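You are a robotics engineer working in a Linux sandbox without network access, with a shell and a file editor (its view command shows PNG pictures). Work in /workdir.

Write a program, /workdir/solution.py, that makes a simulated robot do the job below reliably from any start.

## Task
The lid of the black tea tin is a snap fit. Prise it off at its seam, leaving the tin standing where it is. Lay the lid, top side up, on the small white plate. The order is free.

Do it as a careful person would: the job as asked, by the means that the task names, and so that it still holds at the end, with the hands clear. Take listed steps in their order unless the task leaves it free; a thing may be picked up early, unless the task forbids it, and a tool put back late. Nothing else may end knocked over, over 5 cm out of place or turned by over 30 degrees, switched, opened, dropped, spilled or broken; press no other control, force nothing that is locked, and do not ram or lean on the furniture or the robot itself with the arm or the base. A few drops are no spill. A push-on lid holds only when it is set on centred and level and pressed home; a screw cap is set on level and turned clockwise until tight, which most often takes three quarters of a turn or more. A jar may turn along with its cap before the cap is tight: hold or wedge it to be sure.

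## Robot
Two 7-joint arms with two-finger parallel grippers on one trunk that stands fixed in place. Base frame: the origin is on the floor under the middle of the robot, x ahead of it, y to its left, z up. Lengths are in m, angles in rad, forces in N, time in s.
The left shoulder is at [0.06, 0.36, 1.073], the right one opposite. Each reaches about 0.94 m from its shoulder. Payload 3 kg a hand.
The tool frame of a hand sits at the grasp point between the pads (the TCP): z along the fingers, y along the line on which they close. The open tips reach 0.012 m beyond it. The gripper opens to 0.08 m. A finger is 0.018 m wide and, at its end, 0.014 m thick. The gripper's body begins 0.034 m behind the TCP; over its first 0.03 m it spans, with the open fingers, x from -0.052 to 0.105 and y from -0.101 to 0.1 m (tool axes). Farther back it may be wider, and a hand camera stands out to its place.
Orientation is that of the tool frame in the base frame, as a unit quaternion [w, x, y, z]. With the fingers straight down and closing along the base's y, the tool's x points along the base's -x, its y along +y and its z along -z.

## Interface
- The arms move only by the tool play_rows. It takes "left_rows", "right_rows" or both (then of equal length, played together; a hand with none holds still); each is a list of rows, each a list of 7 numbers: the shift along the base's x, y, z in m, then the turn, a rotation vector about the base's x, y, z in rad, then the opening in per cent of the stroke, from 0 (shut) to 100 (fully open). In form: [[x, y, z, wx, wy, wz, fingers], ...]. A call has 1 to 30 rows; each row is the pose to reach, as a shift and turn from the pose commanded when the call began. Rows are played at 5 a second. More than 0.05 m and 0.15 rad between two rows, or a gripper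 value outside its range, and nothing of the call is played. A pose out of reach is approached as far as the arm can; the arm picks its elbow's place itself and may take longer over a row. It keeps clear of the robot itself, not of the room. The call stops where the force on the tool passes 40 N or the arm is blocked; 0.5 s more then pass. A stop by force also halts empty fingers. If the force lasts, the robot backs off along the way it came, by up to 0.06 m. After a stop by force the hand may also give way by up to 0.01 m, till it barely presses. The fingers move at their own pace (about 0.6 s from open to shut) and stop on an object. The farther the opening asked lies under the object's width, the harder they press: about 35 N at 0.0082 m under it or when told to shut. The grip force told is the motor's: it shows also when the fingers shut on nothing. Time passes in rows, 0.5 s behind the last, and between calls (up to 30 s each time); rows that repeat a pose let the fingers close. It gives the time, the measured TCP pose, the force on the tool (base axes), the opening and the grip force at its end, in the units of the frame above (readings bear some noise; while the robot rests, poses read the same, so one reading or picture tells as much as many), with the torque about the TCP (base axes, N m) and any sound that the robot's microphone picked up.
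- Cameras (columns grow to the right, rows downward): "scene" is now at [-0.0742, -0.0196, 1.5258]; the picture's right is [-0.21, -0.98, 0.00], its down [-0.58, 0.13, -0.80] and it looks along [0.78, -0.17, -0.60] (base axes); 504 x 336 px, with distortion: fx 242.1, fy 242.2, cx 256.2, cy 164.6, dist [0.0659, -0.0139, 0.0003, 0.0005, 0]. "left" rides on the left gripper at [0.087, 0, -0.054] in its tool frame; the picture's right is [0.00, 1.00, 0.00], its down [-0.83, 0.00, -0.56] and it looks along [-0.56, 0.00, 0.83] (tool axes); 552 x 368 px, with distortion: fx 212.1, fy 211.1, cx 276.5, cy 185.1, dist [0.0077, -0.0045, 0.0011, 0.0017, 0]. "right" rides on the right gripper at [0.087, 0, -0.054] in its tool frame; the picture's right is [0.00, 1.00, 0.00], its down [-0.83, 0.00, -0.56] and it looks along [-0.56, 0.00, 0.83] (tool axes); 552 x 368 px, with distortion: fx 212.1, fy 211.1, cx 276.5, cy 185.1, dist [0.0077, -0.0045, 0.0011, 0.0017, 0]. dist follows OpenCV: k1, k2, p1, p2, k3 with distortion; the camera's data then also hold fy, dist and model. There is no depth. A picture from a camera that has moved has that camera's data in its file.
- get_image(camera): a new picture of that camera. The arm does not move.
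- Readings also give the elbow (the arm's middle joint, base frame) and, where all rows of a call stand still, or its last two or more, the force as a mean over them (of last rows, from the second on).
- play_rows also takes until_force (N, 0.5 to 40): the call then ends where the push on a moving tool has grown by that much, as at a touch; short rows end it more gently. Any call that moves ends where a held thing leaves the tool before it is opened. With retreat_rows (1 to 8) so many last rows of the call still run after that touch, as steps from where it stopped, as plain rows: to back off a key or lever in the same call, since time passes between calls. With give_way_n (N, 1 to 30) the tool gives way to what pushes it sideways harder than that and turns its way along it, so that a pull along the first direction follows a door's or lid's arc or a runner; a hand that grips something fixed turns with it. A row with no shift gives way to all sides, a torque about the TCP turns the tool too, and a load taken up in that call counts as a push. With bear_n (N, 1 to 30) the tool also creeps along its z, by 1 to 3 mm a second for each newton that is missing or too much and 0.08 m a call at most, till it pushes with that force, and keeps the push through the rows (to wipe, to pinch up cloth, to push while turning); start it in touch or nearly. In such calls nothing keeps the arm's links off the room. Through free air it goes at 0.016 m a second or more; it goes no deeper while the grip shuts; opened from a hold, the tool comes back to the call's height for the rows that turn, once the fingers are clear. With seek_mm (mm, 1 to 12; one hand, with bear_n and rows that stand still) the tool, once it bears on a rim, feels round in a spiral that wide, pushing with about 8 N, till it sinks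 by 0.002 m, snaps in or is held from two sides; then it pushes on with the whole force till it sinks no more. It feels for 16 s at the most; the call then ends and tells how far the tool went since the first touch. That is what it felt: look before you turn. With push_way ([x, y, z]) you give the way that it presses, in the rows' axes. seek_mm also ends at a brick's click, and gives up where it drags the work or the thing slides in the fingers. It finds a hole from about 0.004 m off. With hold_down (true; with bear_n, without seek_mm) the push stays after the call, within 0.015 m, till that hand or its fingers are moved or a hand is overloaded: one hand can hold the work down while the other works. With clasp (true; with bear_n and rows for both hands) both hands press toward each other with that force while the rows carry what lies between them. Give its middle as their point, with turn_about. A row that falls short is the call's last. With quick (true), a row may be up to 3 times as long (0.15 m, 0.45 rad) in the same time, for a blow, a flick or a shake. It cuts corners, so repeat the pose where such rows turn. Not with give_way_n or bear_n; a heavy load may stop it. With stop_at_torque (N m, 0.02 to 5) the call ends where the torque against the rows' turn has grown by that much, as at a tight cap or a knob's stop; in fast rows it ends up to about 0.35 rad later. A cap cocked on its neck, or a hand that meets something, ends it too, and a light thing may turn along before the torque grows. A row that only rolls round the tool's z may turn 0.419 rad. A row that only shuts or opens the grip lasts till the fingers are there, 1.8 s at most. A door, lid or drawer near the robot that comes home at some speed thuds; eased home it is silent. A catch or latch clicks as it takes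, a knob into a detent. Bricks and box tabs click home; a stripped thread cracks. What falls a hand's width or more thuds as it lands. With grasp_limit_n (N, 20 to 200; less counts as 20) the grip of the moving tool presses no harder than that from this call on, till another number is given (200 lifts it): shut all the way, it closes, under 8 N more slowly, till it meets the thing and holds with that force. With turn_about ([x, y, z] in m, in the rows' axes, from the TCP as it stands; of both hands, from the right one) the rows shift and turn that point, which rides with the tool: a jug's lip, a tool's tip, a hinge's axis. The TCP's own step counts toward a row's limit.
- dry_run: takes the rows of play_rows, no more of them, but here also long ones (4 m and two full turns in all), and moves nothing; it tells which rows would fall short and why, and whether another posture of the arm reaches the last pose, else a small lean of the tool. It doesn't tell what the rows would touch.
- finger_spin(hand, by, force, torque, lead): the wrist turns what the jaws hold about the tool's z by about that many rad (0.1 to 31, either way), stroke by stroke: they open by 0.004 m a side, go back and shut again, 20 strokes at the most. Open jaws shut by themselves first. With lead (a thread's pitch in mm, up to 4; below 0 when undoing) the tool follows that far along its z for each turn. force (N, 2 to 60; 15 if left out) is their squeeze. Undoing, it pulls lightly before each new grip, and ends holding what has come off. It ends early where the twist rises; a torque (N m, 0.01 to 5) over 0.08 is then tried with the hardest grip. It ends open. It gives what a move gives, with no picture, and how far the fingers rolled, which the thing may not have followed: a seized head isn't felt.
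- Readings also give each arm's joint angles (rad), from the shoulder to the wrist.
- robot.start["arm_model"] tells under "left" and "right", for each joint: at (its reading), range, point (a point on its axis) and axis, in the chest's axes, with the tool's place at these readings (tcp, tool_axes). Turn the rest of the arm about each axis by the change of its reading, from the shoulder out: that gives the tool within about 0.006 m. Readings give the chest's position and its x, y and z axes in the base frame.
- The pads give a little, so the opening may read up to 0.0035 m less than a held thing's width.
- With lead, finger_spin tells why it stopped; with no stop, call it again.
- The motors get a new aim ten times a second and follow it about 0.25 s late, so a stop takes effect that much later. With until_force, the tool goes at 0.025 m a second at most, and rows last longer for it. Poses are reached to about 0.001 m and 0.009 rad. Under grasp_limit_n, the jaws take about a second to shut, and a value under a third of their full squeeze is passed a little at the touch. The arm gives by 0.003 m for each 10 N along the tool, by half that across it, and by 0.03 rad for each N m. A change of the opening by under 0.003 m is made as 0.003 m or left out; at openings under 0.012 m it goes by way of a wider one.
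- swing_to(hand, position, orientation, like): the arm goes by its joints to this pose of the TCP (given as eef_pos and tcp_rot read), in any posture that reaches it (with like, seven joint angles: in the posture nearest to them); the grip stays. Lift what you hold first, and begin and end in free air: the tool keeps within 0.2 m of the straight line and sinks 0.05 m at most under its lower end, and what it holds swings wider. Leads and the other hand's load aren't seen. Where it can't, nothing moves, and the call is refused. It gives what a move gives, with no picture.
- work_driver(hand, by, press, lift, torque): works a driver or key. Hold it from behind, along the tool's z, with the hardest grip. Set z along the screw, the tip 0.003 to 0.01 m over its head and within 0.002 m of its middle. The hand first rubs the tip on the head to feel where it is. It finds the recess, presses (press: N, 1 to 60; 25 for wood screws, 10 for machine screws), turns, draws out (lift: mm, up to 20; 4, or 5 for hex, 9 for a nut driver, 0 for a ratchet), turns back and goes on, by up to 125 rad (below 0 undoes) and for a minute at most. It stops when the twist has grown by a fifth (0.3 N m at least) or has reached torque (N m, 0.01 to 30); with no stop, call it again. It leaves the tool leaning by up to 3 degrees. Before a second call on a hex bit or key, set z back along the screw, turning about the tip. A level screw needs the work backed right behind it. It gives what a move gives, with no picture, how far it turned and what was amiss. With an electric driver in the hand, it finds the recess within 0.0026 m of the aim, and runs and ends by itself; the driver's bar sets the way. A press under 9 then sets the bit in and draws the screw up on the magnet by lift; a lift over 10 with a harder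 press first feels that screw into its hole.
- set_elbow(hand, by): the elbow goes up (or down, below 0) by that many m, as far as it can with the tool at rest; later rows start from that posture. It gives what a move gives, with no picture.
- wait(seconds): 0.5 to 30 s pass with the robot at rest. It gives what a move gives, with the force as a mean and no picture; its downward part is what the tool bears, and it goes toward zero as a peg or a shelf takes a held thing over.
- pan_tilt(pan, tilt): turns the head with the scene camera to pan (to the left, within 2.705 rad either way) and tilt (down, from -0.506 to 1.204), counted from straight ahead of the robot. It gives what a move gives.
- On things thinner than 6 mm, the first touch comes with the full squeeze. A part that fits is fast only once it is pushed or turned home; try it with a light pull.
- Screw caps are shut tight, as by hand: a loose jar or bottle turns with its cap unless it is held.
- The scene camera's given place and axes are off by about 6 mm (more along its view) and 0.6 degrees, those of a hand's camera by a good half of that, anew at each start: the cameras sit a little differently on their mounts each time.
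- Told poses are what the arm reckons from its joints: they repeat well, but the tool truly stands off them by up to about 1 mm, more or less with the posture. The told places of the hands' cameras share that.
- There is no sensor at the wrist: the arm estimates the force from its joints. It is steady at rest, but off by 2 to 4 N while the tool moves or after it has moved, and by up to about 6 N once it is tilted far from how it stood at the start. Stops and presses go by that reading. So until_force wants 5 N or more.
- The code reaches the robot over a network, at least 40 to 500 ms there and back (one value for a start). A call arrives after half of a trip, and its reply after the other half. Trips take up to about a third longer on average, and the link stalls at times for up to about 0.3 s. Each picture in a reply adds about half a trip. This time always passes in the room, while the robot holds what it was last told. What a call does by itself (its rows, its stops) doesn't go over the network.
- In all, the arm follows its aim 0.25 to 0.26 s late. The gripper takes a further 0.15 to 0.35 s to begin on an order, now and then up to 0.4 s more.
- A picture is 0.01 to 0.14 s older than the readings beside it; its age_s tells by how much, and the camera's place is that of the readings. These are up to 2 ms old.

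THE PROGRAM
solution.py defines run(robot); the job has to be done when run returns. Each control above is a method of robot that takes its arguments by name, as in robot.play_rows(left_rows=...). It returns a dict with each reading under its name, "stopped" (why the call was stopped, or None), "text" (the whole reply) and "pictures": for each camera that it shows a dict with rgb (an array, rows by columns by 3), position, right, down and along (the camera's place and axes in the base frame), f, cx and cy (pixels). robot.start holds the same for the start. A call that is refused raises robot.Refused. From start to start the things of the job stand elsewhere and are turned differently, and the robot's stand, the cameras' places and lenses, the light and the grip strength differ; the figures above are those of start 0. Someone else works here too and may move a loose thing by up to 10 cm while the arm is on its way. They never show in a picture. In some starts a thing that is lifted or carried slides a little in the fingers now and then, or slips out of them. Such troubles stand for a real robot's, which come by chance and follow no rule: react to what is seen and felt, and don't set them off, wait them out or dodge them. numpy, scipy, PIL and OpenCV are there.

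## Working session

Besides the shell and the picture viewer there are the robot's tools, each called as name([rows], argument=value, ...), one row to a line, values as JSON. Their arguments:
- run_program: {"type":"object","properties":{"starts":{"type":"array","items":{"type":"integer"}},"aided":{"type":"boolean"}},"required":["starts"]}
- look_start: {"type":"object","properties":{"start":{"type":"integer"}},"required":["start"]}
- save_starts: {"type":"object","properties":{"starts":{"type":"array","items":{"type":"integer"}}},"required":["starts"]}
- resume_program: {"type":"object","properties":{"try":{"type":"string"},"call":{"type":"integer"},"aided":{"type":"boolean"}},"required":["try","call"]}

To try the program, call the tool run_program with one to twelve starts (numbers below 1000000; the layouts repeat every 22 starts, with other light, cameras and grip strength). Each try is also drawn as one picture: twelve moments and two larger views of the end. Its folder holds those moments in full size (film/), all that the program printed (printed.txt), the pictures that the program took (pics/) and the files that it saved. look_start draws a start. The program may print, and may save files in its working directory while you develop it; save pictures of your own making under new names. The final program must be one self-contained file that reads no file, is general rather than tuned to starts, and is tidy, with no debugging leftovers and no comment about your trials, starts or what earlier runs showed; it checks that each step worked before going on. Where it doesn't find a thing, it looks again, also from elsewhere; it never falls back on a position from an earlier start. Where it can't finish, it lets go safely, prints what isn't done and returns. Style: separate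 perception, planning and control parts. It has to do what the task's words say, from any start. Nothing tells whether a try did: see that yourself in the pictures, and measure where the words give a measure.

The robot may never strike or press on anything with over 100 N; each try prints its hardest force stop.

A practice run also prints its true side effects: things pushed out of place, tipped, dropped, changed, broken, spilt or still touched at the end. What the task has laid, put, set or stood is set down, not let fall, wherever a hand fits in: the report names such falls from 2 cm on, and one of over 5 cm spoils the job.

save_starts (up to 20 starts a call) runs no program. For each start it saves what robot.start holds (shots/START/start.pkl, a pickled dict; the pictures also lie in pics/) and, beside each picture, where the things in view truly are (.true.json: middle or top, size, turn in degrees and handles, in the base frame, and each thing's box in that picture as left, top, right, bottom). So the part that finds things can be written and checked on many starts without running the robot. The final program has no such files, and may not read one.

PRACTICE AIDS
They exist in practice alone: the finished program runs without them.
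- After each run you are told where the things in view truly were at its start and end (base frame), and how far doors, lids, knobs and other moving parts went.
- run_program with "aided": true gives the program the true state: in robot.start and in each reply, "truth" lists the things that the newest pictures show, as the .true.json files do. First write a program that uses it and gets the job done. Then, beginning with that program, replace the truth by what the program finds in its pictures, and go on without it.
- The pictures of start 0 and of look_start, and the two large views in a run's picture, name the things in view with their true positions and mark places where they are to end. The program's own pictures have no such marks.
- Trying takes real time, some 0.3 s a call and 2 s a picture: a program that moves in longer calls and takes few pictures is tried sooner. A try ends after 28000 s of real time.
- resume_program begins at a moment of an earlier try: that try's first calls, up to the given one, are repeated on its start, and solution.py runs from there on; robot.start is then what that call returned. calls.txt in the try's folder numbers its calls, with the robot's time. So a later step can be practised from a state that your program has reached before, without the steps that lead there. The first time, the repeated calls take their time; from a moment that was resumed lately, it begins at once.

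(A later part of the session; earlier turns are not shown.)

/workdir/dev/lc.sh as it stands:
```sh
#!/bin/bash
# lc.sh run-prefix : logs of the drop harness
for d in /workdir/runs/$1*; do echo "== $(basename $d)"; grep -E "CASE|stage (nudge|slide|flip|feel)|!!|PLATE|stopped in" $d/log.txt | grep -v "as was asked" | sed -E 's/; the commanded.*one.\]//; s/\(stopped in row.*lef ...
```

```bash
cd /workdir; dev/lc.sh 059 60 120 | uniq -f1 | sed -E 's/\(left the tool\)//; s/ t[0-9]+ / /'
```

```text
== 059_start1002
  #1 PLATE sid(948 119 890-910 y-134 t0) lid(677 -78 988-1006 y36 t0)
  #26 ['stopped in row 5 (left hand): the held thing left the tool lid(677 -78 989-1007 y37 t0)
  #26 !! ('the left hand did not get where it should 
CASE first None
  #85 ['stopped in row 8 (left hand): the held thing left the tool lid(916 46 895-939 y-33 t16)
  #85 !! ('the left hand did not get where it should 
CASE 0 0.083 0.59 fell: r true 0.080 seen 0.080 lid(916 46 895-939 y-33 t16)
  #100 !! ('no hand reaches the lid where it lies',)
CASE 0 -> no hand reaches the lid where it lies 53s plate moved 0 tin 0 lid(916 46 895-939 y-33 t16)
== 059_start1010
  #1 PLATE sid(937 215 890-910 y50 t0) lid(805 -290 988-1006 y20 t0)
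  #85 ['stopped in row 17 (left hand): the held thing left the tool lid(841 127 888-933 y5 t14)
  #85 !! ('the left hand did not get where it should 
#94 stage nudge left heading -12 pitch 63 lid(841 127 888-933 y5 t14)
#108 stage feel left heading -18 pitch 80 lid(823 117 890-908 y9 t0)
  #160 ['stopped in row 8 (left hand): the held thing left the tool lid(862 153 888-945 y0 t21)
  #160 !! ('the left hand did not get where it should 
#169 stage nudge left heading -17 pitch 55 lid(862 153 888-945 y0 t21)
#184 stage feel left heading -12 pitch 80 lid(795 200 890-908 y-7 t0)
CASE first None
CASE 0 0.083 0.24 fell: r true 0.079 seen 0.081 lid(932 135 895-940 y-29 t15)
  #264 !! ('no hand reaches the lid where it lies',)
CASE 0 -> no hand reaches the lid where it lies 59s plate moved 0 tin 0 lid(932 135 895-940 y-29 t15)
== 059_start34
  #1 PLATE sid(948 119 890-910 y-134 t0) lid(677 -78 988-1006 y36 t0)
CASE first None
CASE 0 0.083 -0.13 fell: r true 0.081 seen 0.081 lid(877 79 895-943 y67 t16)
#105 stage nudge left heading -14 pitch 55 lid(877 79 895-943 y67 t16)
  #110 PLATE sid(946 119 890-910 y-132 t0) lid(900 -18 890-908 y75 t0)
#121 stage feel left heading -24 pitch 46 lid(900 -18 890-908 y75 t0)
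#137 stage slide left heading -53 pitch 38 lid(900 -18 890-908 y75 t0)
  #154 !! ('no hand reaches the lid where it lies',)
CASE 0 -> no hand reaches the lid where it lies 315s plate moved 2 tin 0 lid(905 -29 890-908 y59 t0)
== 059_start39
  #1 PLATE sid(832 -54 890-910 y-32 t0) lid(624 -212 988-1006 y108 t0)
  #57 ['stopped in row 4 (right hand): the held thing left the tool lid(833 -56 896-914 y114 t0)
CASE first None
CASE 0 0.083 0.51 fell: r true 0.086 seen 0.084 lid(795 -132 910-928 y120 t0)
#102 stage nudge right heading 21 pitch 70 lid(795 -132 910-928 y120 t0)
#117 stage feel right heading 12 pitch 80 lid(843 -196 890-908 y100 t0)
#131 stage slide right heading 12 pitch 80 lid(843 -196 890-908 y100 t0)
CASE 0 -> None 188s plate moved 0 tin 0 lid(831 -54 896-914 y112 t0)
CASE 1 0.091 0.11 fell: r true 0.096 seen 0.088 lid(761 -118 888-946 y86 t21)
#212 stage nudge right heading 25 pitch 80 lid(761 -118 888-946 y86 t21)
#227 stage feel right heading 14 pitch 80 lid(779 -187 890-908 y65 t0)
#241 stage slide right heading 14 pitch 80 lid(779 -187 890-908 y65 t0)
CASE 1 -> None 193s plate moved 0 tin 0 lid(830 -53 896-914 y112 t0)
  #321 !! ('the fingers did not get round the lid',)
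CASE 2 0.073 -0.23 fell: r true 0.006 seen 0.006 lid(834 -60 896-914 y112 t0)
#335 stage feel right heading 21 pitch 70 lid(834 -60 896-914 y112 t0)
CASE 2 -> None 98s plate moved 0 tin 0 lid(829 -55 896-914 y112 t0)
CASE 3 0.105 -0.56 fell: r true 0.110 seen 0.103 lid(723 -67 888-938 y115 t18)
#416 stage nudge right heading 22 pitch 80 lid(723 -67 888-938 y115 t18)
#430 stage nudge right heading 22 pitch 80 lid(689 -80 890-908 y112 t0)
#444 stage feel right heading 24 pitch 80 lid(689 -80 890-908 y112 t0)
  #501 ['stopped in row 3 (right hand): the held thing left the tool lid(718 89 890-908 y69 t0)
  #513 ['stopped in row 5 (right hand): the held thing left the tool lid(720 85 890-908 y69 t0)
  #513 !! ('the right hand did not get where it should 
#523 stage feel left heading -23 pitch 80 lid(720 85 890-908 y69 t0)
CASE 3 -> None 340s plate moved 0 tin 0 lid(831 -53 896-914 y112 t0)
== 059_start40
  #1 PLATE sid(898 292 890-910 y-146 t0) lid(790 -119 988-1006 y-3 t0)
CASE first None
CASE 0 0.083 -0.36 fell: r true 0.080 seen 0.075 lid(850 228 895-941 y-9 t15)
#110 stage nudge left heading -15 pitch 80 lid(850 228 895-941 y-9 t15)
#124 stage feel left heading -5 pitch 70 lid(887 284 896-914 y-14 t0)
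CASE 0 -> None 151s plate moved 0 tin 0 lid(896 292 896-914 y-5 t0)
CASE 1 0.091 0.17 fell: r true 0.097 seen 0.094 lid(889 195 888-946 y6 t25)
#204 stage nudge left heading -10 pitch 38 lid(889 195 888-946 y6 t25)
  #208 PLATE sid(898 288 868-955 y-146 t14) lid(888 186 896-927 y5 t8)
  #209 PLATE sid(915 283 870-953 y-172 t14) lid(861 194 898-923 y-20 t4)
  #210 PLATE sid(916 286 890-910 y-171 t0) lid(861 193 888-939 y-20 t20)
#224 stage nudge left heading -6 pitch 70 lid(861 193 888-939 y-20 t20)
#238 stage feel left heading -14 pitch 80 lid(839 165 890-908 y-39 t0)
CASE 1 -> None 187s plate moved 19 tin 0 lid(913 286 896-914 y-95 t0)
CASE 2 0.073 -0.05 fell: r true 0.071 seen 0.075 lid(889 220 895-936 y-99 t14)
#318 stage nudge left heading -15 pitch 70 lid(889 220 895-936 y-99 t14)
#332 stage feel left heading -6 pitch 70 lid(910 272 896-914 y-104 t0)
CASE 2 -> None 139s plate moved 0 tin 0 lid(913 286 896-914 y-95 t0)
CASE 3 0.105 -0.32 fell: r true 0.107 seen 0.100 lid(850 202 888-940 y-68 t18)
#412 stage nudge left heading -6 pitch 70 lid(850 202 888-940 y-68 t18)
#426 stage feel left heading -14 pitch 80 lid(826 174 890-908 y-60 t0)
CASE 3 -> None 141s plate moved 0 tin 0 lid(915 286 896-914 y-95 t0)
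== 059_start44
  #1 PLATE sid(728 13 890-910 y58 t0) lid(652 -298 988-1006 y-154 t0)
CASE first None
  #82 ['stopped in row 5 (left hand): the held thing left the tool lid(724 13 896-914 y-61 t0)
  #104 !! ('the fingers did not get round the lid',)
CASE 0 0.083 -0.24 fell: r true 0.007 seen 0.009 lid(722 17 896-914 y-61 t0)
#118 stage feel left heading -28 pitch 80 lid(722 17 896-914 y-61 t0)
CASE 0 -> None 106s plate moved 0 tin 0 lid(724 12 896-914 y-118 t0)
CASE 1 0.091 -0.22 fell: r true 0.098 seen 0.092 lid(681 -73 888-946 y-139 t23)
#200 stage nudge right heading 1 pitch 80 lid(681 -73 888-946 y-139 t23)
#216 stage nudge right heading 24 pitch 80 lid(762 -131 890-908 y-139 t0)
#231 stage feel right heading 18 pitch 80 lid(762 -131 890-908 y-139 t0)
CASE 1 -> None 211s plate moved 0 tin 0 lid(724 11 896-914 y-118 t0)
CASE 2 0.073 0.44 fell: r true 0.072 seen 0.077 lid(737 -58 896-934 y-88 t14)
#315 stage nudge right heading 17 pitch 80 lid(737 -58 896-934 y-88 t14)
#329 stage feel left heading -29 pitch 80 lid(720 1 896-914 y-80 t0)
CASE 2 -> None 150s plate moved 0 tin 0 lid(722 13 896-914 y-118 t0)
CASE 3 0.105 -0.12 fell: r true 0.111 seen 0.104 lid(683 -88 888-937 y-127 t19)
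#411 stage nudge left heading -29 pitch 80 lid(683 -88 888-937 y-127 t19)
#427 stage feel left heading -38 pitch 80 lid(667 -119 890-908 y-131 t0)
CASE 3 -> None 164s plate moved 0 tin 0 lid(725 9 896-914 y-99 t0)
== 059_start46
  #1 PLATE sid(719 56 890-910 y-20 t0) lid(711 -149 988-1006 y-57 t0)
CASE first None
CASE 0 0.083 -0.51 fell: r true 0.085 seen 0.083 lid(673 -16 910-928 y17 t0)
#103 stage nudge left heading -61 pitch 55 lid(673 -16 910-928 y17 t0)
  #120 !! ('no hand reaches the lid where it lies',)
CASE 0 -> no hand reaches the lid where it lies 160s plate moved 0 tin 25 lid(734 -90 890-908 y3 t0)
== 059_start47
  #1 PLATE sid(969 244 890-910 y-52 t0) lid(737 -21 988-1006 y20 t0)
  #56 ['heard: thud', 'stopped in row 13 (left hand): the held thing left the tool lid(892 89 891-910 y178 t179)
  #56 !! ('the left hand did not get where it should 
#65 stage feel left heading -18 pitch 63 lid(892 89 891-910 y178 t179)
#79 stage slide left heading -18 pitch 63 lid(892 89 890-908 y178 t180)
#94 stage flip left heading -11 pitch 70 lid(804 157 890-908 y170 t180)
#117 stage feel left heading -16 pitch 80 lid(696 181 890-908 y-165 t0)
CASE first None
CASE 0 0.083 0.34 fell: r true 0.083 seen 0.083 lid(936 168 896-940 y158 t19)
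  #198 !! ('no hand reaches the lid where it lies',)
CASE 0 -> no hand reaches the lid where it lies 58s plate moved 0 tin 0 lid(936 168 896-940 y158 t19)
```

```bash
cd /workdir; ls; ls dev dev/parts; wc -l dev/parts/*.py; cat dev/build.sh dev/drops.sh
```

```text
__pycache__
dev
pics
runs
shots
solution.py
start0
dev:
R.pkl
base.py
base2.py
build.sh
drops.sh
ds.pkl
ds.py
e1.py
e10.py
e11.py
e12.py
e13.py
e14.py
e15.py
e16.py
e17.py
e18.py
e19.py
e2.py
e20.py
e21.py
e22.py
e23.py
e24.py
e3.py
e4.py
e5.py
e6.py
e7.py
e8.py
e9.py
kin.py
kin2.py
lc.sh
lf.sh
lg.sh
mc.py
mosaic.py
parts
parts_v1
parts_v2
percep.py
pr.sh
t1.py
t10.py
t11.py
t12.py
t13.py
t14.py
t15.py
t2.py
t20.py
t21.py
t22.py
t23.py
t24.py
t3.py
t4.py
t5.py
t6.py
t7.py
t8.py
t9.py
tplan.py
vv.py
vz.py

dev/parts:
a_head.py
b_perception.py
c_planning.py
d_control.py
z_debug.py
z_drops.py
   84 dev/parts/a_head.py
  281 dev/parts/b_perception.py
  476 dev/parts/c_planning.py
  499 dev/parts/d_control.py
   89 dev/parts/z_debug.py
   27 dev/parts/z_drops.py
 1456 total
#!/bin/bash
# build.sh [verbosity]  (no argument: the clean program)
cd /workdir/dev/parts
cat a_head.py b_perception.py c_planning.py d_control.py > /workdir/dev/percep.py
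cp /workdir/dev/percep.py /workdir/solution.py
if [ -n "$1" ]; then sed "s/^VERB=1/VERB=$1/; s/^RESUME=None/RESUME=${2:-None}/; s/^UPSET=0/UPSET=${3:-0}/" z_debug.py >> /workdir/solution.py; fi
python3 -m py_compile /workdir/solution.py
#!/bin/bash
/workdir/dev/build.sh 2; sed "s/__CASES__/$1/" /workdir/dev/parts/z_drops.py >> /workdir/solution.py; python3 -m py_compile /workdir/solution.py
```

```bash
cd /workdir; cat dev/parts/a_head.py dev/parts/c_planning.py
```

```text
"""Prise the snap lid off the tea tin and lay it, top side up, on the plate.

One hand grips the tin just under the lid's rim and pitches: its pads hold the
tin down while the fingers' edges lever the rim up. The loose lid is wider than
the jaws open, so it is taken by its slightly narrower top and set down by
touch. Where no one hand reaches both tin and plate, the lid changes hands on
the counter. A lid that slips out of the fingers is sought again, felt to tell
which side is up, turned over if need be, and taken up anew.

Lengths are in m, angles in rad, all in the base frame.
"""
import re
from collections import namedtuple
from contextlib import contextmanager
from functools import partial
from itertools import chain, islice, product

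import cv2
import numpy as np
from scipy.ndimage import gaussian_filter, map_coordinates, maximum_filter1d
from scipy.optimize import least_squares
from scipy.spatial.transform import Rotation

# The workplace and the things.
COUNTER, COUNTER_FRONT = 0.89, 0.58
WORK_MIDDLE, WORK_HALF = np.array([0.84, -0.04, 0.0]), (0.28, 0.45)
NEAR = (0.07, 0.07)             # how far round a rough place a thing is sought
SEAM = COUNTER + 0.098          # underside of the rim of the shut lid
LID_HEIGHT = 0.0184
LID_STEP = 0.003                # height of the lid's narrower top
LID_GRIP = 0.0768               # opening of the jaws on that top
WALL_GRIP = 0.003               # and on one of the lid's walls
LID_HALF, LID_CORNER = 0.0378, 0.014
LID_WALL = 0.0393               # from its middle to the middle of a wall
BEAD = 0.001                    # a loose lid rests this much higher on the tin
TIN_GRIP = 0.0733
PLATE_RADIUS, PLATE_RIM = 0.099, COUNTER + 0.019
PLATE_FLAT, PLATE_WELL = 0.064, COUNTER + 0.006     # radius and height of its flat middle
LEANS_IN = 0.078                # a lid seen within this radius on the plate leans inward

# The gripper, in its tool frame.
TIP, FINGER_HALF = 0.0122, 0.00875
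PAD_CORNER = np.array([FINGER_HALF, 0.0094, -0.004])    # y from the pad's face

UP = np.array([0.0, 0.0, 1.0])
SIDES = {"left": 1, "right": -1}

Pose = namedtuple("Pose", "position rotation")
Found = namedtuple("Found", "centre yaw")


class Trouble(Exception):
    """A step cannot be finished."""


def unit(vector):
    return np.asarray(vector, float) / np.linalg.norm(vector)


def flat(point):
    return np.array([point[0], point[1], 0.0])


def bearing(vector):
    return np.arctan2(vector[1], vector[0])


def direction(heading):
    return np.array([np.cos(heading), np.sin(heading), 0.0])


def wrap(angle, period=2 * np.pi):
    return (angle + period / 2) % period - period / 2


def turn(vector):
    return Rotation.from_rotvec(vector).as_matrix()


def tool_pose(reply, side):
    w, x, y, z = reply[side + "_tcp_rot"]
    return Pose(np.array(reply[side + "_eef_pos"], float),
                Rotation.from_quat([x, y, z, w]).as_matrix())


# ------------------------------------------------------------------ planning

STAGE_HEIGHT = COUNTER + 0.31   # the arms swing at this height only
TIN_TOP = SEAM + LID_HEIGHT + BEAD
CARRY_TOPS = np.linspace(PLATE_RIM + 0.015, TIN_TOP + 0.008, 7) + LID_HEIGHT
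FLIP_HEIGHTS = (COUNTER + 0.09, TIN_TOP + 0.07)
PITCHES = np.radians([80, 70, 63, 55, 46, 38])

# How a hand holds the lid. inset: how far short of its middle. wall: 0 for the hold
# across its top, 1 or -1 for a pinch of the left or right wall of an upturned lid.
Hold = namedtuple("Hold", "pitch inset wall roll", defaults=(0, 0.0))
Approach = namedtuple("Approach", "side heading posture")
Flip = namedtuple("Flip", "hold height sense spot heading")
FlipPath = namedtuple("FlipPath", "swerve stand lean clear")

# What a plan must offer, from the best down to the least: the arm's ease, the
# hold's inset, and how far short of the plate's middle the lid may lie.
Demand = namedtuple("Demand", "ease inset shortfall")
DEMANDS = [Demand(0.6, 0.006, 0), Demand(0.4, 0.010, 0.005), Demand(0.3, 0.014, 0.012),
           Demand(0.2, 0.016, 0.02), Demand(0.1, 0.016, 0.028), Demand(0.05, 0.016, 0.036)]

# The hand as balls: middle in the tool frame and radius. Wrist, palm, camera.
HAND_BALLS = np.array([(0, 0, -z, 0.046) for z in (0.12, 0.16, 0.2, 0.25)]
                      + [(0, y, -0.065, 0.034) for y in (-0.07, -0.035, 0, 0.035, 0.07)]
                      + [(0.087, 0, -0.06, 0.03)])


def hand_balls(tool):
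    return tool.position[..., None, :] + HAND_BALLS[:, :3] @ tool.rotation.swapaxes(-1, -2)


def distance_to_tin(points, tin):
    beside = np.linalg.norm((points - tin)[..., :2], axis=-1) - 0.053
    return np.hypot(beside.clip(0), (points[..., 2] - TIN_TOP).clip(0))


class ArmModel:
    """Kinematics of one arm, for many postures at once."""

    def __init__(self, start, side):
        model = start["arm_model"][side]
        axes, chest = np.array(start["chest axes"]).T, np.array(start["chest position"])
        self.side = side
        self.zero = np.array(model["at"])
        self.low, self.high = np.array(model["range"]).T
        self.points = np.array(model["point"]) @ axes.T + chest
        self.axes = np.array([unit(a) for a in model["axis"]]) @ axes.T
        self.tool = Pose(axes @ model["tcp"] + chest, axes @ np.array(model["tool_axes"]).T)
        self.shoulder = self.points[0]
        self.seeds = np.random.default_rng(0).uniform(
            [-1.2, -0.3, -1.0, 1.0, -2.6, 0.0, -3.3], [1.2, 1.0, 1.0, 2.6, 2.6, 1.6, 1.7], (40, 7))

    def forward(self, postures):
        """Tool poses, and a point on and the direction of each joint's axis."""
        rotation, shift = np.tile(np.eye(3), (len(postures), 1, 1)), np.zeros((len(postures), 3))
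        points, axes = [], []
        for point, axis, angles in zip(self.points, self.axes, (postures - self.zero).T):
            points.append(rotation @ point + shift)
            axes.append(rotation @ axis)
            rotation = rotation @ turn(np.outer(angles, axis))
            shift = points[-1] - rotation @ point
        tool = Pose(rotation @ self.tool.position + shift, rotation @ self.tool.rotation)
        return tool, np.stack(points, 1), np.stack(axes, 1)

    def linearise(self, postures, pose):
        tool, points, axes = self.forward(postures)
        twist = Rotation.from_matrix(pose.rotation @ tool.rotation.transpose(0, 2, 1)).as_rotvec()
        jacobian = np.concatenate([np.cross(axes, tool.position[:, None] - points), 0.2 * axes], 2)
        return np.c_[pose.position - tool.position, 0.2 * twist], jacobian.transpose(0, 2, 1)

    def solve(self, pose, postures, rounds):
        """Postures for a pose, found near the given ones and kept off the joint limits."""
        for left in range(rounds, 0, -1):
            error, jacobian = self.linearise(postures, pose)
            push = 0.3 * (postures.clip(self.low + 0.5, self.high - 0.5) - postures) * (left > 4)
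            damping = (1e-4 + 0.05 * (error ** 2).sum(1))[:, None, None] * np.eye(6)
            transposed = jacobian.transpose(0, 2, 1)
            rest = error[..., None] - jacobian @ push[..., None]
            step = push + (transposed @ np.linalg.solve(jacobian @ transposed + damping, rest))[..., 0]
            step /= np.maximum(1, np.abs(step).max(1, keepdims=True) / 0.5)
            postures = (postures + step).clip(self.low, self.high)
        return postures

    def clearance(self, postures, gaps):
        """Least gap between forearm, wrist or palm and the room, given the gaps of points."""
        tool, points, axes = self.forward(postures)
        wrist = points[:, 4]
        forearm = axes[:, 4] * np.sign(((points[:, 3] - wrist) * axes[:, 4]).sum(1, keepdims=True))
        arm = [wrist + t * forearm for t in (0.08, 0.16, 0.24, 0.32)]
        arm += [wrist + t * axes[:, 5] for t in (-0.07, -0.035, 0, 0.035, 0.07)]
        centres = np.concatenate([np.stack(arm, 1), hand_balls(tool)], 1)
        return (gaps(centres) - np.r_[[0.055] * 4, [0.05] * 5, HAND_BALLS[:, 3]]).min(1)

    def stretch_left(self, pose):
        """How much farther the arm could stretch at a pose, at best."""
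        to_shoulder = self.shoulder - (pose.position - 0.207 * pose.rotation[:, 2])
        along = to_shoulder @ pose.rotation[:, 2]
        return 0.7195 - np.hypot(along, np.sqrt(to_shoulder @ to_shoulder - along ** 2) - 0.088)

    def swivel(self, postures):
        """How far the elbow is swung aside from straight up."""
        _, points, _ = self.forward(postures)
        normal = np.cross(points[:, 3] - self.shoulder, points[:, 4] - self.shoulder)
        upright = np.cross(UP, points[:, 4] - self.shoulder)
        cosine = (normal * upright).sum(1) / np.linalg.norm(normal, axis=1) / np.linalg.norm(upright, axis=1)
        return np.arccos(cosine.clip(-1, 1))

    def follow(self, path, gaps, posture=None):
        """The ease with which the arm follows a path (1: at ease, under 0: not at
        all) and the posture to begin it in."""
        stretch = min(self.stretch_left(pose) for pose in path) / 0.025
        if stretch < 0:
            return -1.0, None
        postures = self.seeds if posture is None else np.array([posture])
        first = postures = self.solve(path[0], postures, 40 if posture is None else 4)
        ease = np.full(len(postures), min(stretch, 1.0))
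        for pose in path:
            postures = self.solve(pose, postures, 14)
            error, _ = self.linearise(postures, pose)
            limits = np.minimum(postures - self.low, self.high - postures).min(1)
            ease = np.minimum.reduce([ease, limits / 0.4, self.clearance(postures, gaps) / 0.02,
                                      (0.9 - self.swivel(postures)) / 0.5])
            ease[np.linalg.norm(error, axis=1) > 0.001] = -1
            if ease.max() < 0:
                return -1.0, None
        best = np.argmax(ease - 0.4 * self.swivel(first) * (ease > 0) + (ease > 0))
        return ease[best], first[best]


def tool_rotation(heading, pitch):
    """Fingers along the heading and pitched down, jaws level, camera on top."""
    ahead = direction(heading)
    z = ahead * np.cos(pitch) - UP * np.sin(pitch)
    x = ahead * np.sin(pitch) + UP * np.cos(pitch)
    return np.column_stack([x, np.cross(z, x), z])


def shifted(pose, shift):
    return Pose(pose.position + shift, pose.rotation)


def rolled(pose, angle):
    return Pose(pose.position, pose.rotation @ turn(angle * UP))


def at_height(pose, height):
    return Pose(flat(pose.position) + height * UP, pose.rotation)


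def between(start, end, share):
    twist = Rotation.from_matrix(end.rotation @ start.rotation.T).as_rotvec()
    return Pose(start.position + share * (end.position - start.position), turn(share * twist) @ start.rotation)


def drawn_back(pose, distance):
    return shifted(pose, -distance * unit(flat(pose.rotation[:, 2])))


def staged(pose):
    """The pose drawn back and up to where the arm may swing."""
    return at_height(drawn_back(pose, 0.09), STAGE_HEIGHT)


def park_pose(side):
    return Pose(np.array([0.36, 0.52 * SIDES[side], STAGE_HEIGHT + 0.02]), np.diag([-1.0, 1.0, -1.0]))


def viewing_pose(arm, point):
    """The parked hand brought to where its camera sees a point ahead of the fingers."""
    way = flat(point - arm.shoulder) - [0.17, 0, 0]
    way *= min(1, 0.66 / np.linalg.norm(way))
    parked = park_pose(arm.side)
    return Pose(flat(arm.shoulder) + way + parked.position[2] * UP, parked.rotation)


def face_headings(arm, lid):
    """Headings square to a thing's faces, the one most in line with the arm first."""
    radial = bearing(lid.centre - arm.shoulder)
    off = wrap(lid.yaw - radial, np.pi / 2)
    return radial + off, radial + off - np.copysign(np.pi / 2, off)


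def prise_path(lid):
    """Stage, look-out, in front of the tin, round the tin, and just under the rim,
    for a lid that is turned to the hand's heading."""
    ahead = direction(lid.yaw)
    grip = Pose(flat(lid.centre) - 0.024 * ahead + (SEAM - FINGER_HALF - 0.001) * UP, tool_rotation(lid.yaw, 0))
    return [staged(grip), shifted(grip, 0.07 * UP - 0.06 * ahead),
            shifted(grip, -0.004 * UP - 0.05 * ahead), shifted(grip, -0.004 * UP), grip]


def levered(grip, angle):
    """The gripping pose pitched about the middle of the pads."""
    pads = grip.rotation @ [0, 0, 0.004]
    pitch = turn(-angle * grip.rotation[:, 1])
    return Pose(grip.position + pads - pitch @ pads, pitch @ grip.rotation)


def tips_pose(point, heading, pitch):
    """The pose with the fingertips' lowest edge at a point."""
    rotation = tool_rotation(heading, pitch)
    return Pose(point - rotation @ [-FINGER_HALF, 0, TIP], rotation)


def hold_pose(lid, hold):
    """The fingertips on the shoulders, or astride a wall, of a lid that is turned to their heading."""
    point = lid.centre - hold.inset * direction(lid.yaw) + hold.wall * LID_WALL * direction(lid.yaw + np.pi / 2)
    depth = LID_HEIGHT - LID_STEP - 0.002 if hold.wall else LID_STEP
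    return rolled(tips_pose(point - depth * UP, lid.yaw, hold.pitch), hold.roll)


def pick_path(lid, hold):
    """Stage, look-out, just over the lid, and on it."""
    on = hold_pose(lid, hold)
    return [staged(on), shifted(on, 0.05 * UP), shifted(on, 0.010 * UP), on]


def carry_path(start, end, hold, tin):
    """The hand's way with the lid between two of its places, ending low over the
    second. It keeps as low as the plate's rim and the tin allow."""
    count = int(np.linalg.norm(flat(end.centre - start.centre)) / 0.03) + 2
    lids = [Found(flat(start.centre + share * (end.centre - start.centre)),
                  start.yaw + share * wrap(end.yaw - start.yaw)) for share in np.linspace(0, 1, count)]
    tops = [next((top for top in CARRY_TOPS if passes_tin(lid._replace(centre=lid.centre + top * UP), hold, tin)),
                 CARRY_TOPS[-1]) for lid in lids]
    path = [hold_pose(lid._replace(centre=lid.centre + top * UP), hold)
            for lid, top in zip(lids, maximum_filter1d(tops, 3))]
    return path + [at_height(path[-1], hold_pose(Found(CARRY_TOPS[0] * UP, 0), hold).position[2])]


def passes_tin(lid, hold, tin):
    """Whether a lid held lower than the tin's top, and the hand on it, are clear of the tin."""
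    gaps = distance_to_tin(hand_balls(hold_pose(lid, hold)), tin) - HAND_BALLS[:, 3]
    return distance_to_tin(lid.centre, tin) > 0.07 and gaps.min() > 0.02


def flip_path(lid, flip):
    """The hand pinches a wall of the upturned lid, lifts it, rolls half a turn and
    stands it on its far edge. It leans the lid back, which pivots between the pads,
    and lets it down along the inner finger, so that it comes to lie on the spot."""
    pinch = hold_pose(lid, flip.hold)
    far_edge = pinch.rotation.T @ (lid.centre + LID_WALL * direction(lid.yaw) - pinch.position)
    level = tool_rotation(flip.heading, np.radians(13))
    foot, axis = flip.spot + 0.055 * direction(flip.heading), level[:, 1]
    stand = Pose(foot - level @ far_edge, level)
    lean = [Pose(foot + turn(angle * axis) @ (stand.position - foot) - 0.001 * UP, turn(-0.3 * angle * axis) @ level)
            for angle in (0.2, 0.4, 0.6)]
    clear = Pose(drawn_back(lean[-1], 0.1).position - 0.012 * UP, turn(-0.7 * axis) @ level)
    lifted, over = at_height(pinch, flip.height), at_height(stand, flip.height)
    swerve = [rolled(lifted, flip.sense * angle) for angle in np.linspace(0, np.pi, 6)]
    swerve += [between(swerve[-1], over, share) for share in np.linspace(0, 1, 7)[1:]]
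    return FlipPath(swerve, stand, lean, clear)


def on_plate_slope(lid, plate, slack):
    """Whether a lid may rest on the plate's slope or rim, and not flat in its well or on the counter."""
    radii = np.linalg.norm((lid_outline(lid)[0] - plate)[:, :2], axis=1)
    return lid.centre[2] < SEAM and radii.max() > PLATE_FLAT + slack and radii.min() < PLATE_RADIUS + 0.008 - slack


def nudge_points(start, end, plate):
    """The way of shut fingertips, just clear of the plate, that push a lid from one place to another."""
    way = unit(flat(end - start))
    points = np.linspace(flat(start) - 0.08 * way, flat(end) - 0.057 * way, 10)
    radii = np.linalg.norm(points - flat(plate), axis=1)
    return points + np.outer(np.interp(radii, (0.057, 0.078), (PLATE_WELL + 0.008, PLATE_RIM + 0.004)), UP)


class Planner:
    """Chooses the hand and its way for each step, from where tin and plate stand."""

    def __init__(self, arms):
        self.arms, self.tin, self.plate, self.bad_spots = arms, None, None, []

    def prise(self, lid):
        options = []
        for arm in self.arms:
            for heading in face_headings(arm, lid):
                path = prise_path(Found(lid.centre, heading))
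                ease, posture = arm.follow(path + [levered(path[-1], a) for a in (0.25, 0.5)], self.gaps_at_tin)
                aside = abs(heading - bearing(lid.centre - arm.shoulder))
                options.append((min(ease, 0.8) - 0.02 * aside, Approach(arm.side, heading, posture)))
        ease, approach = max(options, key=lambda option: option[0])
        if ease < 0.05:
            raise Trouble("no hand reaches the tin's seam")
        return approach

    def gaps_at_tin(self, points):
        """How far points are from the counter and the flat things on it."""
        beside = np.linalg.norm((points - self.plate)[..., :2], axis=-1) - PLATE_RADIUS
        over = points[..., 2] - (PLATE_RIM + 0.002)
        return np.minimum(points[..., 2] - (COUNTER + 0.008), np.maximum(beside, over))

    def gaps(self, points):
        return np.minimum(self.gaps_at_tin(points), distance_to_tin(points, self.tin))

    def reach(self, spot):
        return min(np.linalg.norm(flat(spot - arm.shoulder)) for arm in self.arms)

    def in_bounds(self, spot):
        """Whether a lid there is in reach, and off the tin and the counter's edge."""
        return (self.reach(spot) < 0.92 and np.linalg.norm(flat(spot - self.tin)) > 0.11
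                and spot[0] > COUNTER_FRONT + 0.055)

    def free_spots(self, places, from_tin):
        """Those places on the counter that leave the lid room."""
        keep_off = [(self.tin, from_tin), (self.plate, PLATE_RADIUS + 0.065)] + [(bad, 0.05) for bad in self.bad_spots]
        return [spot for spot in (flat(place) + COUNTER * UP for place in places)
                if all(np.linalg.norm(flat(spot - thing)) > gap for thing, gap in keep_off)]

    def relay_spots(self):
        """Free places between the arms, the handiest first."""
        spots = self.free_spots(product((0.72, 0.76, 0.80), np.arange(-0.15, 0.16, 0.03)), 0.15)
        return sorted(spots, key=lambda spot: np.hypot(spot[0], abs(spot[1]) + 0.3))[:4]

    def awkwardness(self, spot, near):
        """Low for a place well off the tin and the counter's edge, in easy reach and near another."""
        return (max(0, 0.2 - np.linalg.norm(flat(spot - self.tin))) + 2 * max(0, self.reach(spot) - 0.79)
                + 0.5 * max(0, 0.76 - spot[0]) + 0.25 * np.linalg.norm(flat(spot - near)))

    def open_spots(self, near):
        """Free places for a fallen lid, the best first."""
        spots = self.free_spots(product((0.70, 0.74, 0.78, 0.82), np.arange(-0.46, 0.2, 0.04)), 0.12)
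        return sorted(spots, key=lambda spot: self.awkwardness(spot, near))

    def spots_around(self, near):
        """Free places a short way from a lid that is hemmed in, the best first."""
        places = [near + distance * direction(angle)
                  for distance in (0.06, 0.11, 0.17) for angle in np.arange(0, 2 * np.pi, np.pi / 12)]
        spots = filter(self.in_bounds, self.free_spots(places, 0.11))
        return sorted(spots, key=lambda spot: self.awkwardness(spot, near))

    def drop(self, arm, lid, route, posture, hold, spot, demand):
        """How the lid will lie on a spot when the arm, at the end of a route, takes it there. Or None."""
        radial = bearing(spot - arm.shoulder)
        if spot[2] > COUNTER:
            spot = spot - demand.shortfall * direction(radial)
        for off in (0, 0.3, -0.3, 0.6, -0.6, 0.9, -0.9):
            drop = Found(spot + LID_HEIGHT * UP, radial + off)
            down = hold_pose(drop, hold)
            way = carry_path(lid or drop, drop, hold, self.tin)
            if arm.follow(route + way[:-1:2] + [way[-1], down, staged(down)], self.gaps, posture)[0] >= demand.ease:
                return drop
        return None

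    def new_drop(self, arm, lid, posture, hold):
        """Where the lid goes from where it is held: on the plate or else on the counter."""
        for spot in [flat(self.plate) + PLATE_WELL * UP] + self.relay_spots():
            for demand in DEMANDS[1:]:
                drop = self.drop(arm, lid, [], posture, hold, spot, demand)
                if drop:
                    return drop
        raise Trouble("there is no place in reach to lay the lid")

    def fingers_fit(self, lid):
        """Whether both fingertips on a lid stay off the plate's rim."""
        tips = [lid.centre + side * 0.047 * direction(lid.yaw + np.pi / 2) for side in (-1, 1)]
        return lid.centre[2] > PLATE_RIM + LID_STEP or all(
            np.linalg.norm(flat(tip - self.plate)) > PLATE_RADIUS + 0.018 for tip in tips)

    def leg(self, arm, lid, spot, demand, holds):
        """One hand's way with the lid to a spot: approach, hold and drop, or None."""
        faces = [Found(lid.centre, heading) for heading in face_headings(arm, lid)]
        for hold in holds:
            for face in filter(self.fingers_fit, faces):
                route = pick_path(face, hold)
                ease, posture = arm.follow(route, self.gaps)
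                drop = ease >= demand.ease and self.drop(arm, face, route, posture, hold, spot, demand)
                if drop:
                    return Approach(arm.side, face.yaw, posture), hold, drop
        return None

    def carry(self, lid):
        """The next leg of the lid's way: straight to the plate or, where that is too
        far, to a place from which the rest can be done. Or None."""
        well = flat(self.plate) + PLATE_WELL * UP
        for demand in DEMANDS:
            holds = [Hold(pitch, demand.inset) for pitch in PITCHES]
            finishers = []
            for arm in sorted(self.arms, key=lambda arm: np.linalg.norm(well - arm.shoulder)):
                fit = [hold for hold in holds if self.drop(arm, None, [], None, hold, well, demand)]
                leg = self.leg(arm, lid, well, demand, fit)
                if leg:
                    return leg
                finishers.append((arm, fit))
            if not any(fit for _, fit in finishers):
                continue
            for spot in self.relay_spots():
                for first in self.arms:
                    leg = self.leg(first, lid, spot, demand, holds)
                    if leg and any(self.leg(arm, leg[2], well, demand, fit) for arm, fit in finishers):
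                        return leg
        return None

    def stroke(self, points, pitches=PITCHES):
        """Approach and path that take the shut fingertips through points: stage,
        over the first of them, and along. Or None."""
        options = []
        for pitch in pitches:
            for arm in self.arms:
                for heading in bearing(points[0] - arm.shoulder) + np.array([0, 0.5, -0.5, 1.0, -1.0, 1.4, -1.4]):
                    poses = [tips_pose(point, heading, pitch) for point in points]
                    path = [staged(poses[0]), shifted(poses[0], 0.05 * UP), *poses]
                    ease, posture = arm.follow(path + [staged(poses[-1])], self.gaps)
                    options.append((ease, Approach(arm.side, heading, posture), path))
            ease, approach, path = max(options, key=lambda option: option[0])
            if ease > 0.5:
                break
        return (approach, path) if ease > 0.05 else None

    def nudge(self, lid):
        """Approach and path for pushing a lid off the plate's slope. Or None. A lid that
        leans inward is pushed inward and one that leans outward is pushed outward; the
        other way, it would take the plate along. Where in doubt, it is pushed sideways."""
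        outward = flat(lid.centre - self.plate)
        radius = np.linalg.norm(outward)
        offs = (0, 0.25, 0.5, 0.75) if radius > PLATE_RADIUS else (0.95, 0.75, 1.1, 0.55)
        ends = [self.plate + 0.16 * direction(bearing(outward) + sign * off) for off in offs for sign in (1, -1)]
        ends = ([self.plate] if radius < LEANS_IN else []) + list(filter(self.in_bounds, ends))
        strokes = (self.stroke(nudge_points(lid.centre, end, self.plate), pitches)
                   for pitches, end in product((PITCHES[:4], PITCHES[4:]), ends))
        return next(filter(None, strokes), None)

    def can_slide(self, start, end):
        """Whether a lid on the straight way between two places runs into neither tin nor plate."""
        points = np.linspace(start, end, 20)
        for thing, gap in ((self.tin, 0.105), (self.plate, PLATE_RADIUS + 0.055)):
            ranges = np.linalg.norm((points - thing)[:, :2], axis=1)
            if ranges.min() < min(gap, ranges[0] - 0.002):
                return False
        return np.linalg.norm(flat(start - self.plate)) > PLATE_RADIUS

    def slide(self, lid, height):
        """Approach and path for sliding a fallen lid out into the open, with the
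        fingertips at a height on its middle. Or None."""
        clear = partial(self.can_slide, lid.centre)
        spots = chain(islice(filter(clear, self.open_spots(lid.centre)), 8),
                      islice(filter(clear, self.spots_around(lid.centre)), 8))
        ways = (np.linspace(flat(lid.centre), flat(spot), 6) + height * UP for spot in spots)
        return next(filter(None, map(self.stroke, ways)), None)

    def fetch(self, lid):
        """The leg that takes an upturned lid, by a wall, to an open spot. Or None."""
        holds = [Hold(pitch, 0.006, wall) for pitch, wall in product(PITCHES, (1, -1))]
        legs = (self.leg(arm, lid, spot, DEMANDS[3], holds)
                for spot, arm in product(self.open_spots(lid.centre)[:6], self.arms))
        return next(filter(None, legs), None)

    def flip(self, lid):
        """Approach and plan for turning an upturned lid over onto an open spot. Or None.
        The pinch is made with the camera underneath, so that it is on top after the roll."""
        grips = [(arm, Found(lid.centre, heading), Hold(np.radians(70), 0.011, wall, np.pi))
                 for arm in self.arms for heading in face_headings(arm, lid) for wall in (1, -1)]
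        grips = [(arm, face, hold) for arm, face, hold in grips
                 if self.fingers_fit(face) and arm.follow([hold_pose(face, hold)], self.gaps)[0] > 0.2]
        for spot, height, (arm, face, hold) in product(self.open_spots(lid.centre)[:10], FLIP_HEIGHTS, grips):
            for off, sense in ((-0.6, -1), (0.6, 1), (-0.6, 1), (0.6, -1)):
                flip = Flip(hold, height, sense, spot, bearing(spot - arm.shoulder) + off)
                pinch, path = hold_pose(face, hold), flip_path(face, flip)
                poses = [staged(pinch), pinch, *path.swerve, path.stand, path.lean[-1], path.clear, staged(path.clear)]
                if self.lid_passes(lid, pinch, path) and all(self.hand_gap(pose) > 0.004 for pose in poses):
                    ease, posture = arm.follow(poses, self.gaps)
                    if ease > 0.2:
                        return Approach(arm.side, face.yaw, posture), flip
        return None

    def hand_gap(self, pose):
        return (self.gaps(hand_balls(pose)) - HAND_BALLS[:, 3]).min()

    def lid_passes(self, lid, pinch, path):
        """Whether the pinched lid stays off the tin as it is turned, and off the plate as it is stood up."""
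        middle = pinch.rotation.T @ (lid.centre - pinch.position)
        middles = np.array([pose.position + pose.rotation @ middle for pose in [*path.swerve[1:], path.stand]])
        return (distance_to_tin(middles, self.tin).min() > 0.055
                and np.linalg.norm(flat(middles[-1] - self.plate)) > PLATE_RADIUS + 0.05)
```

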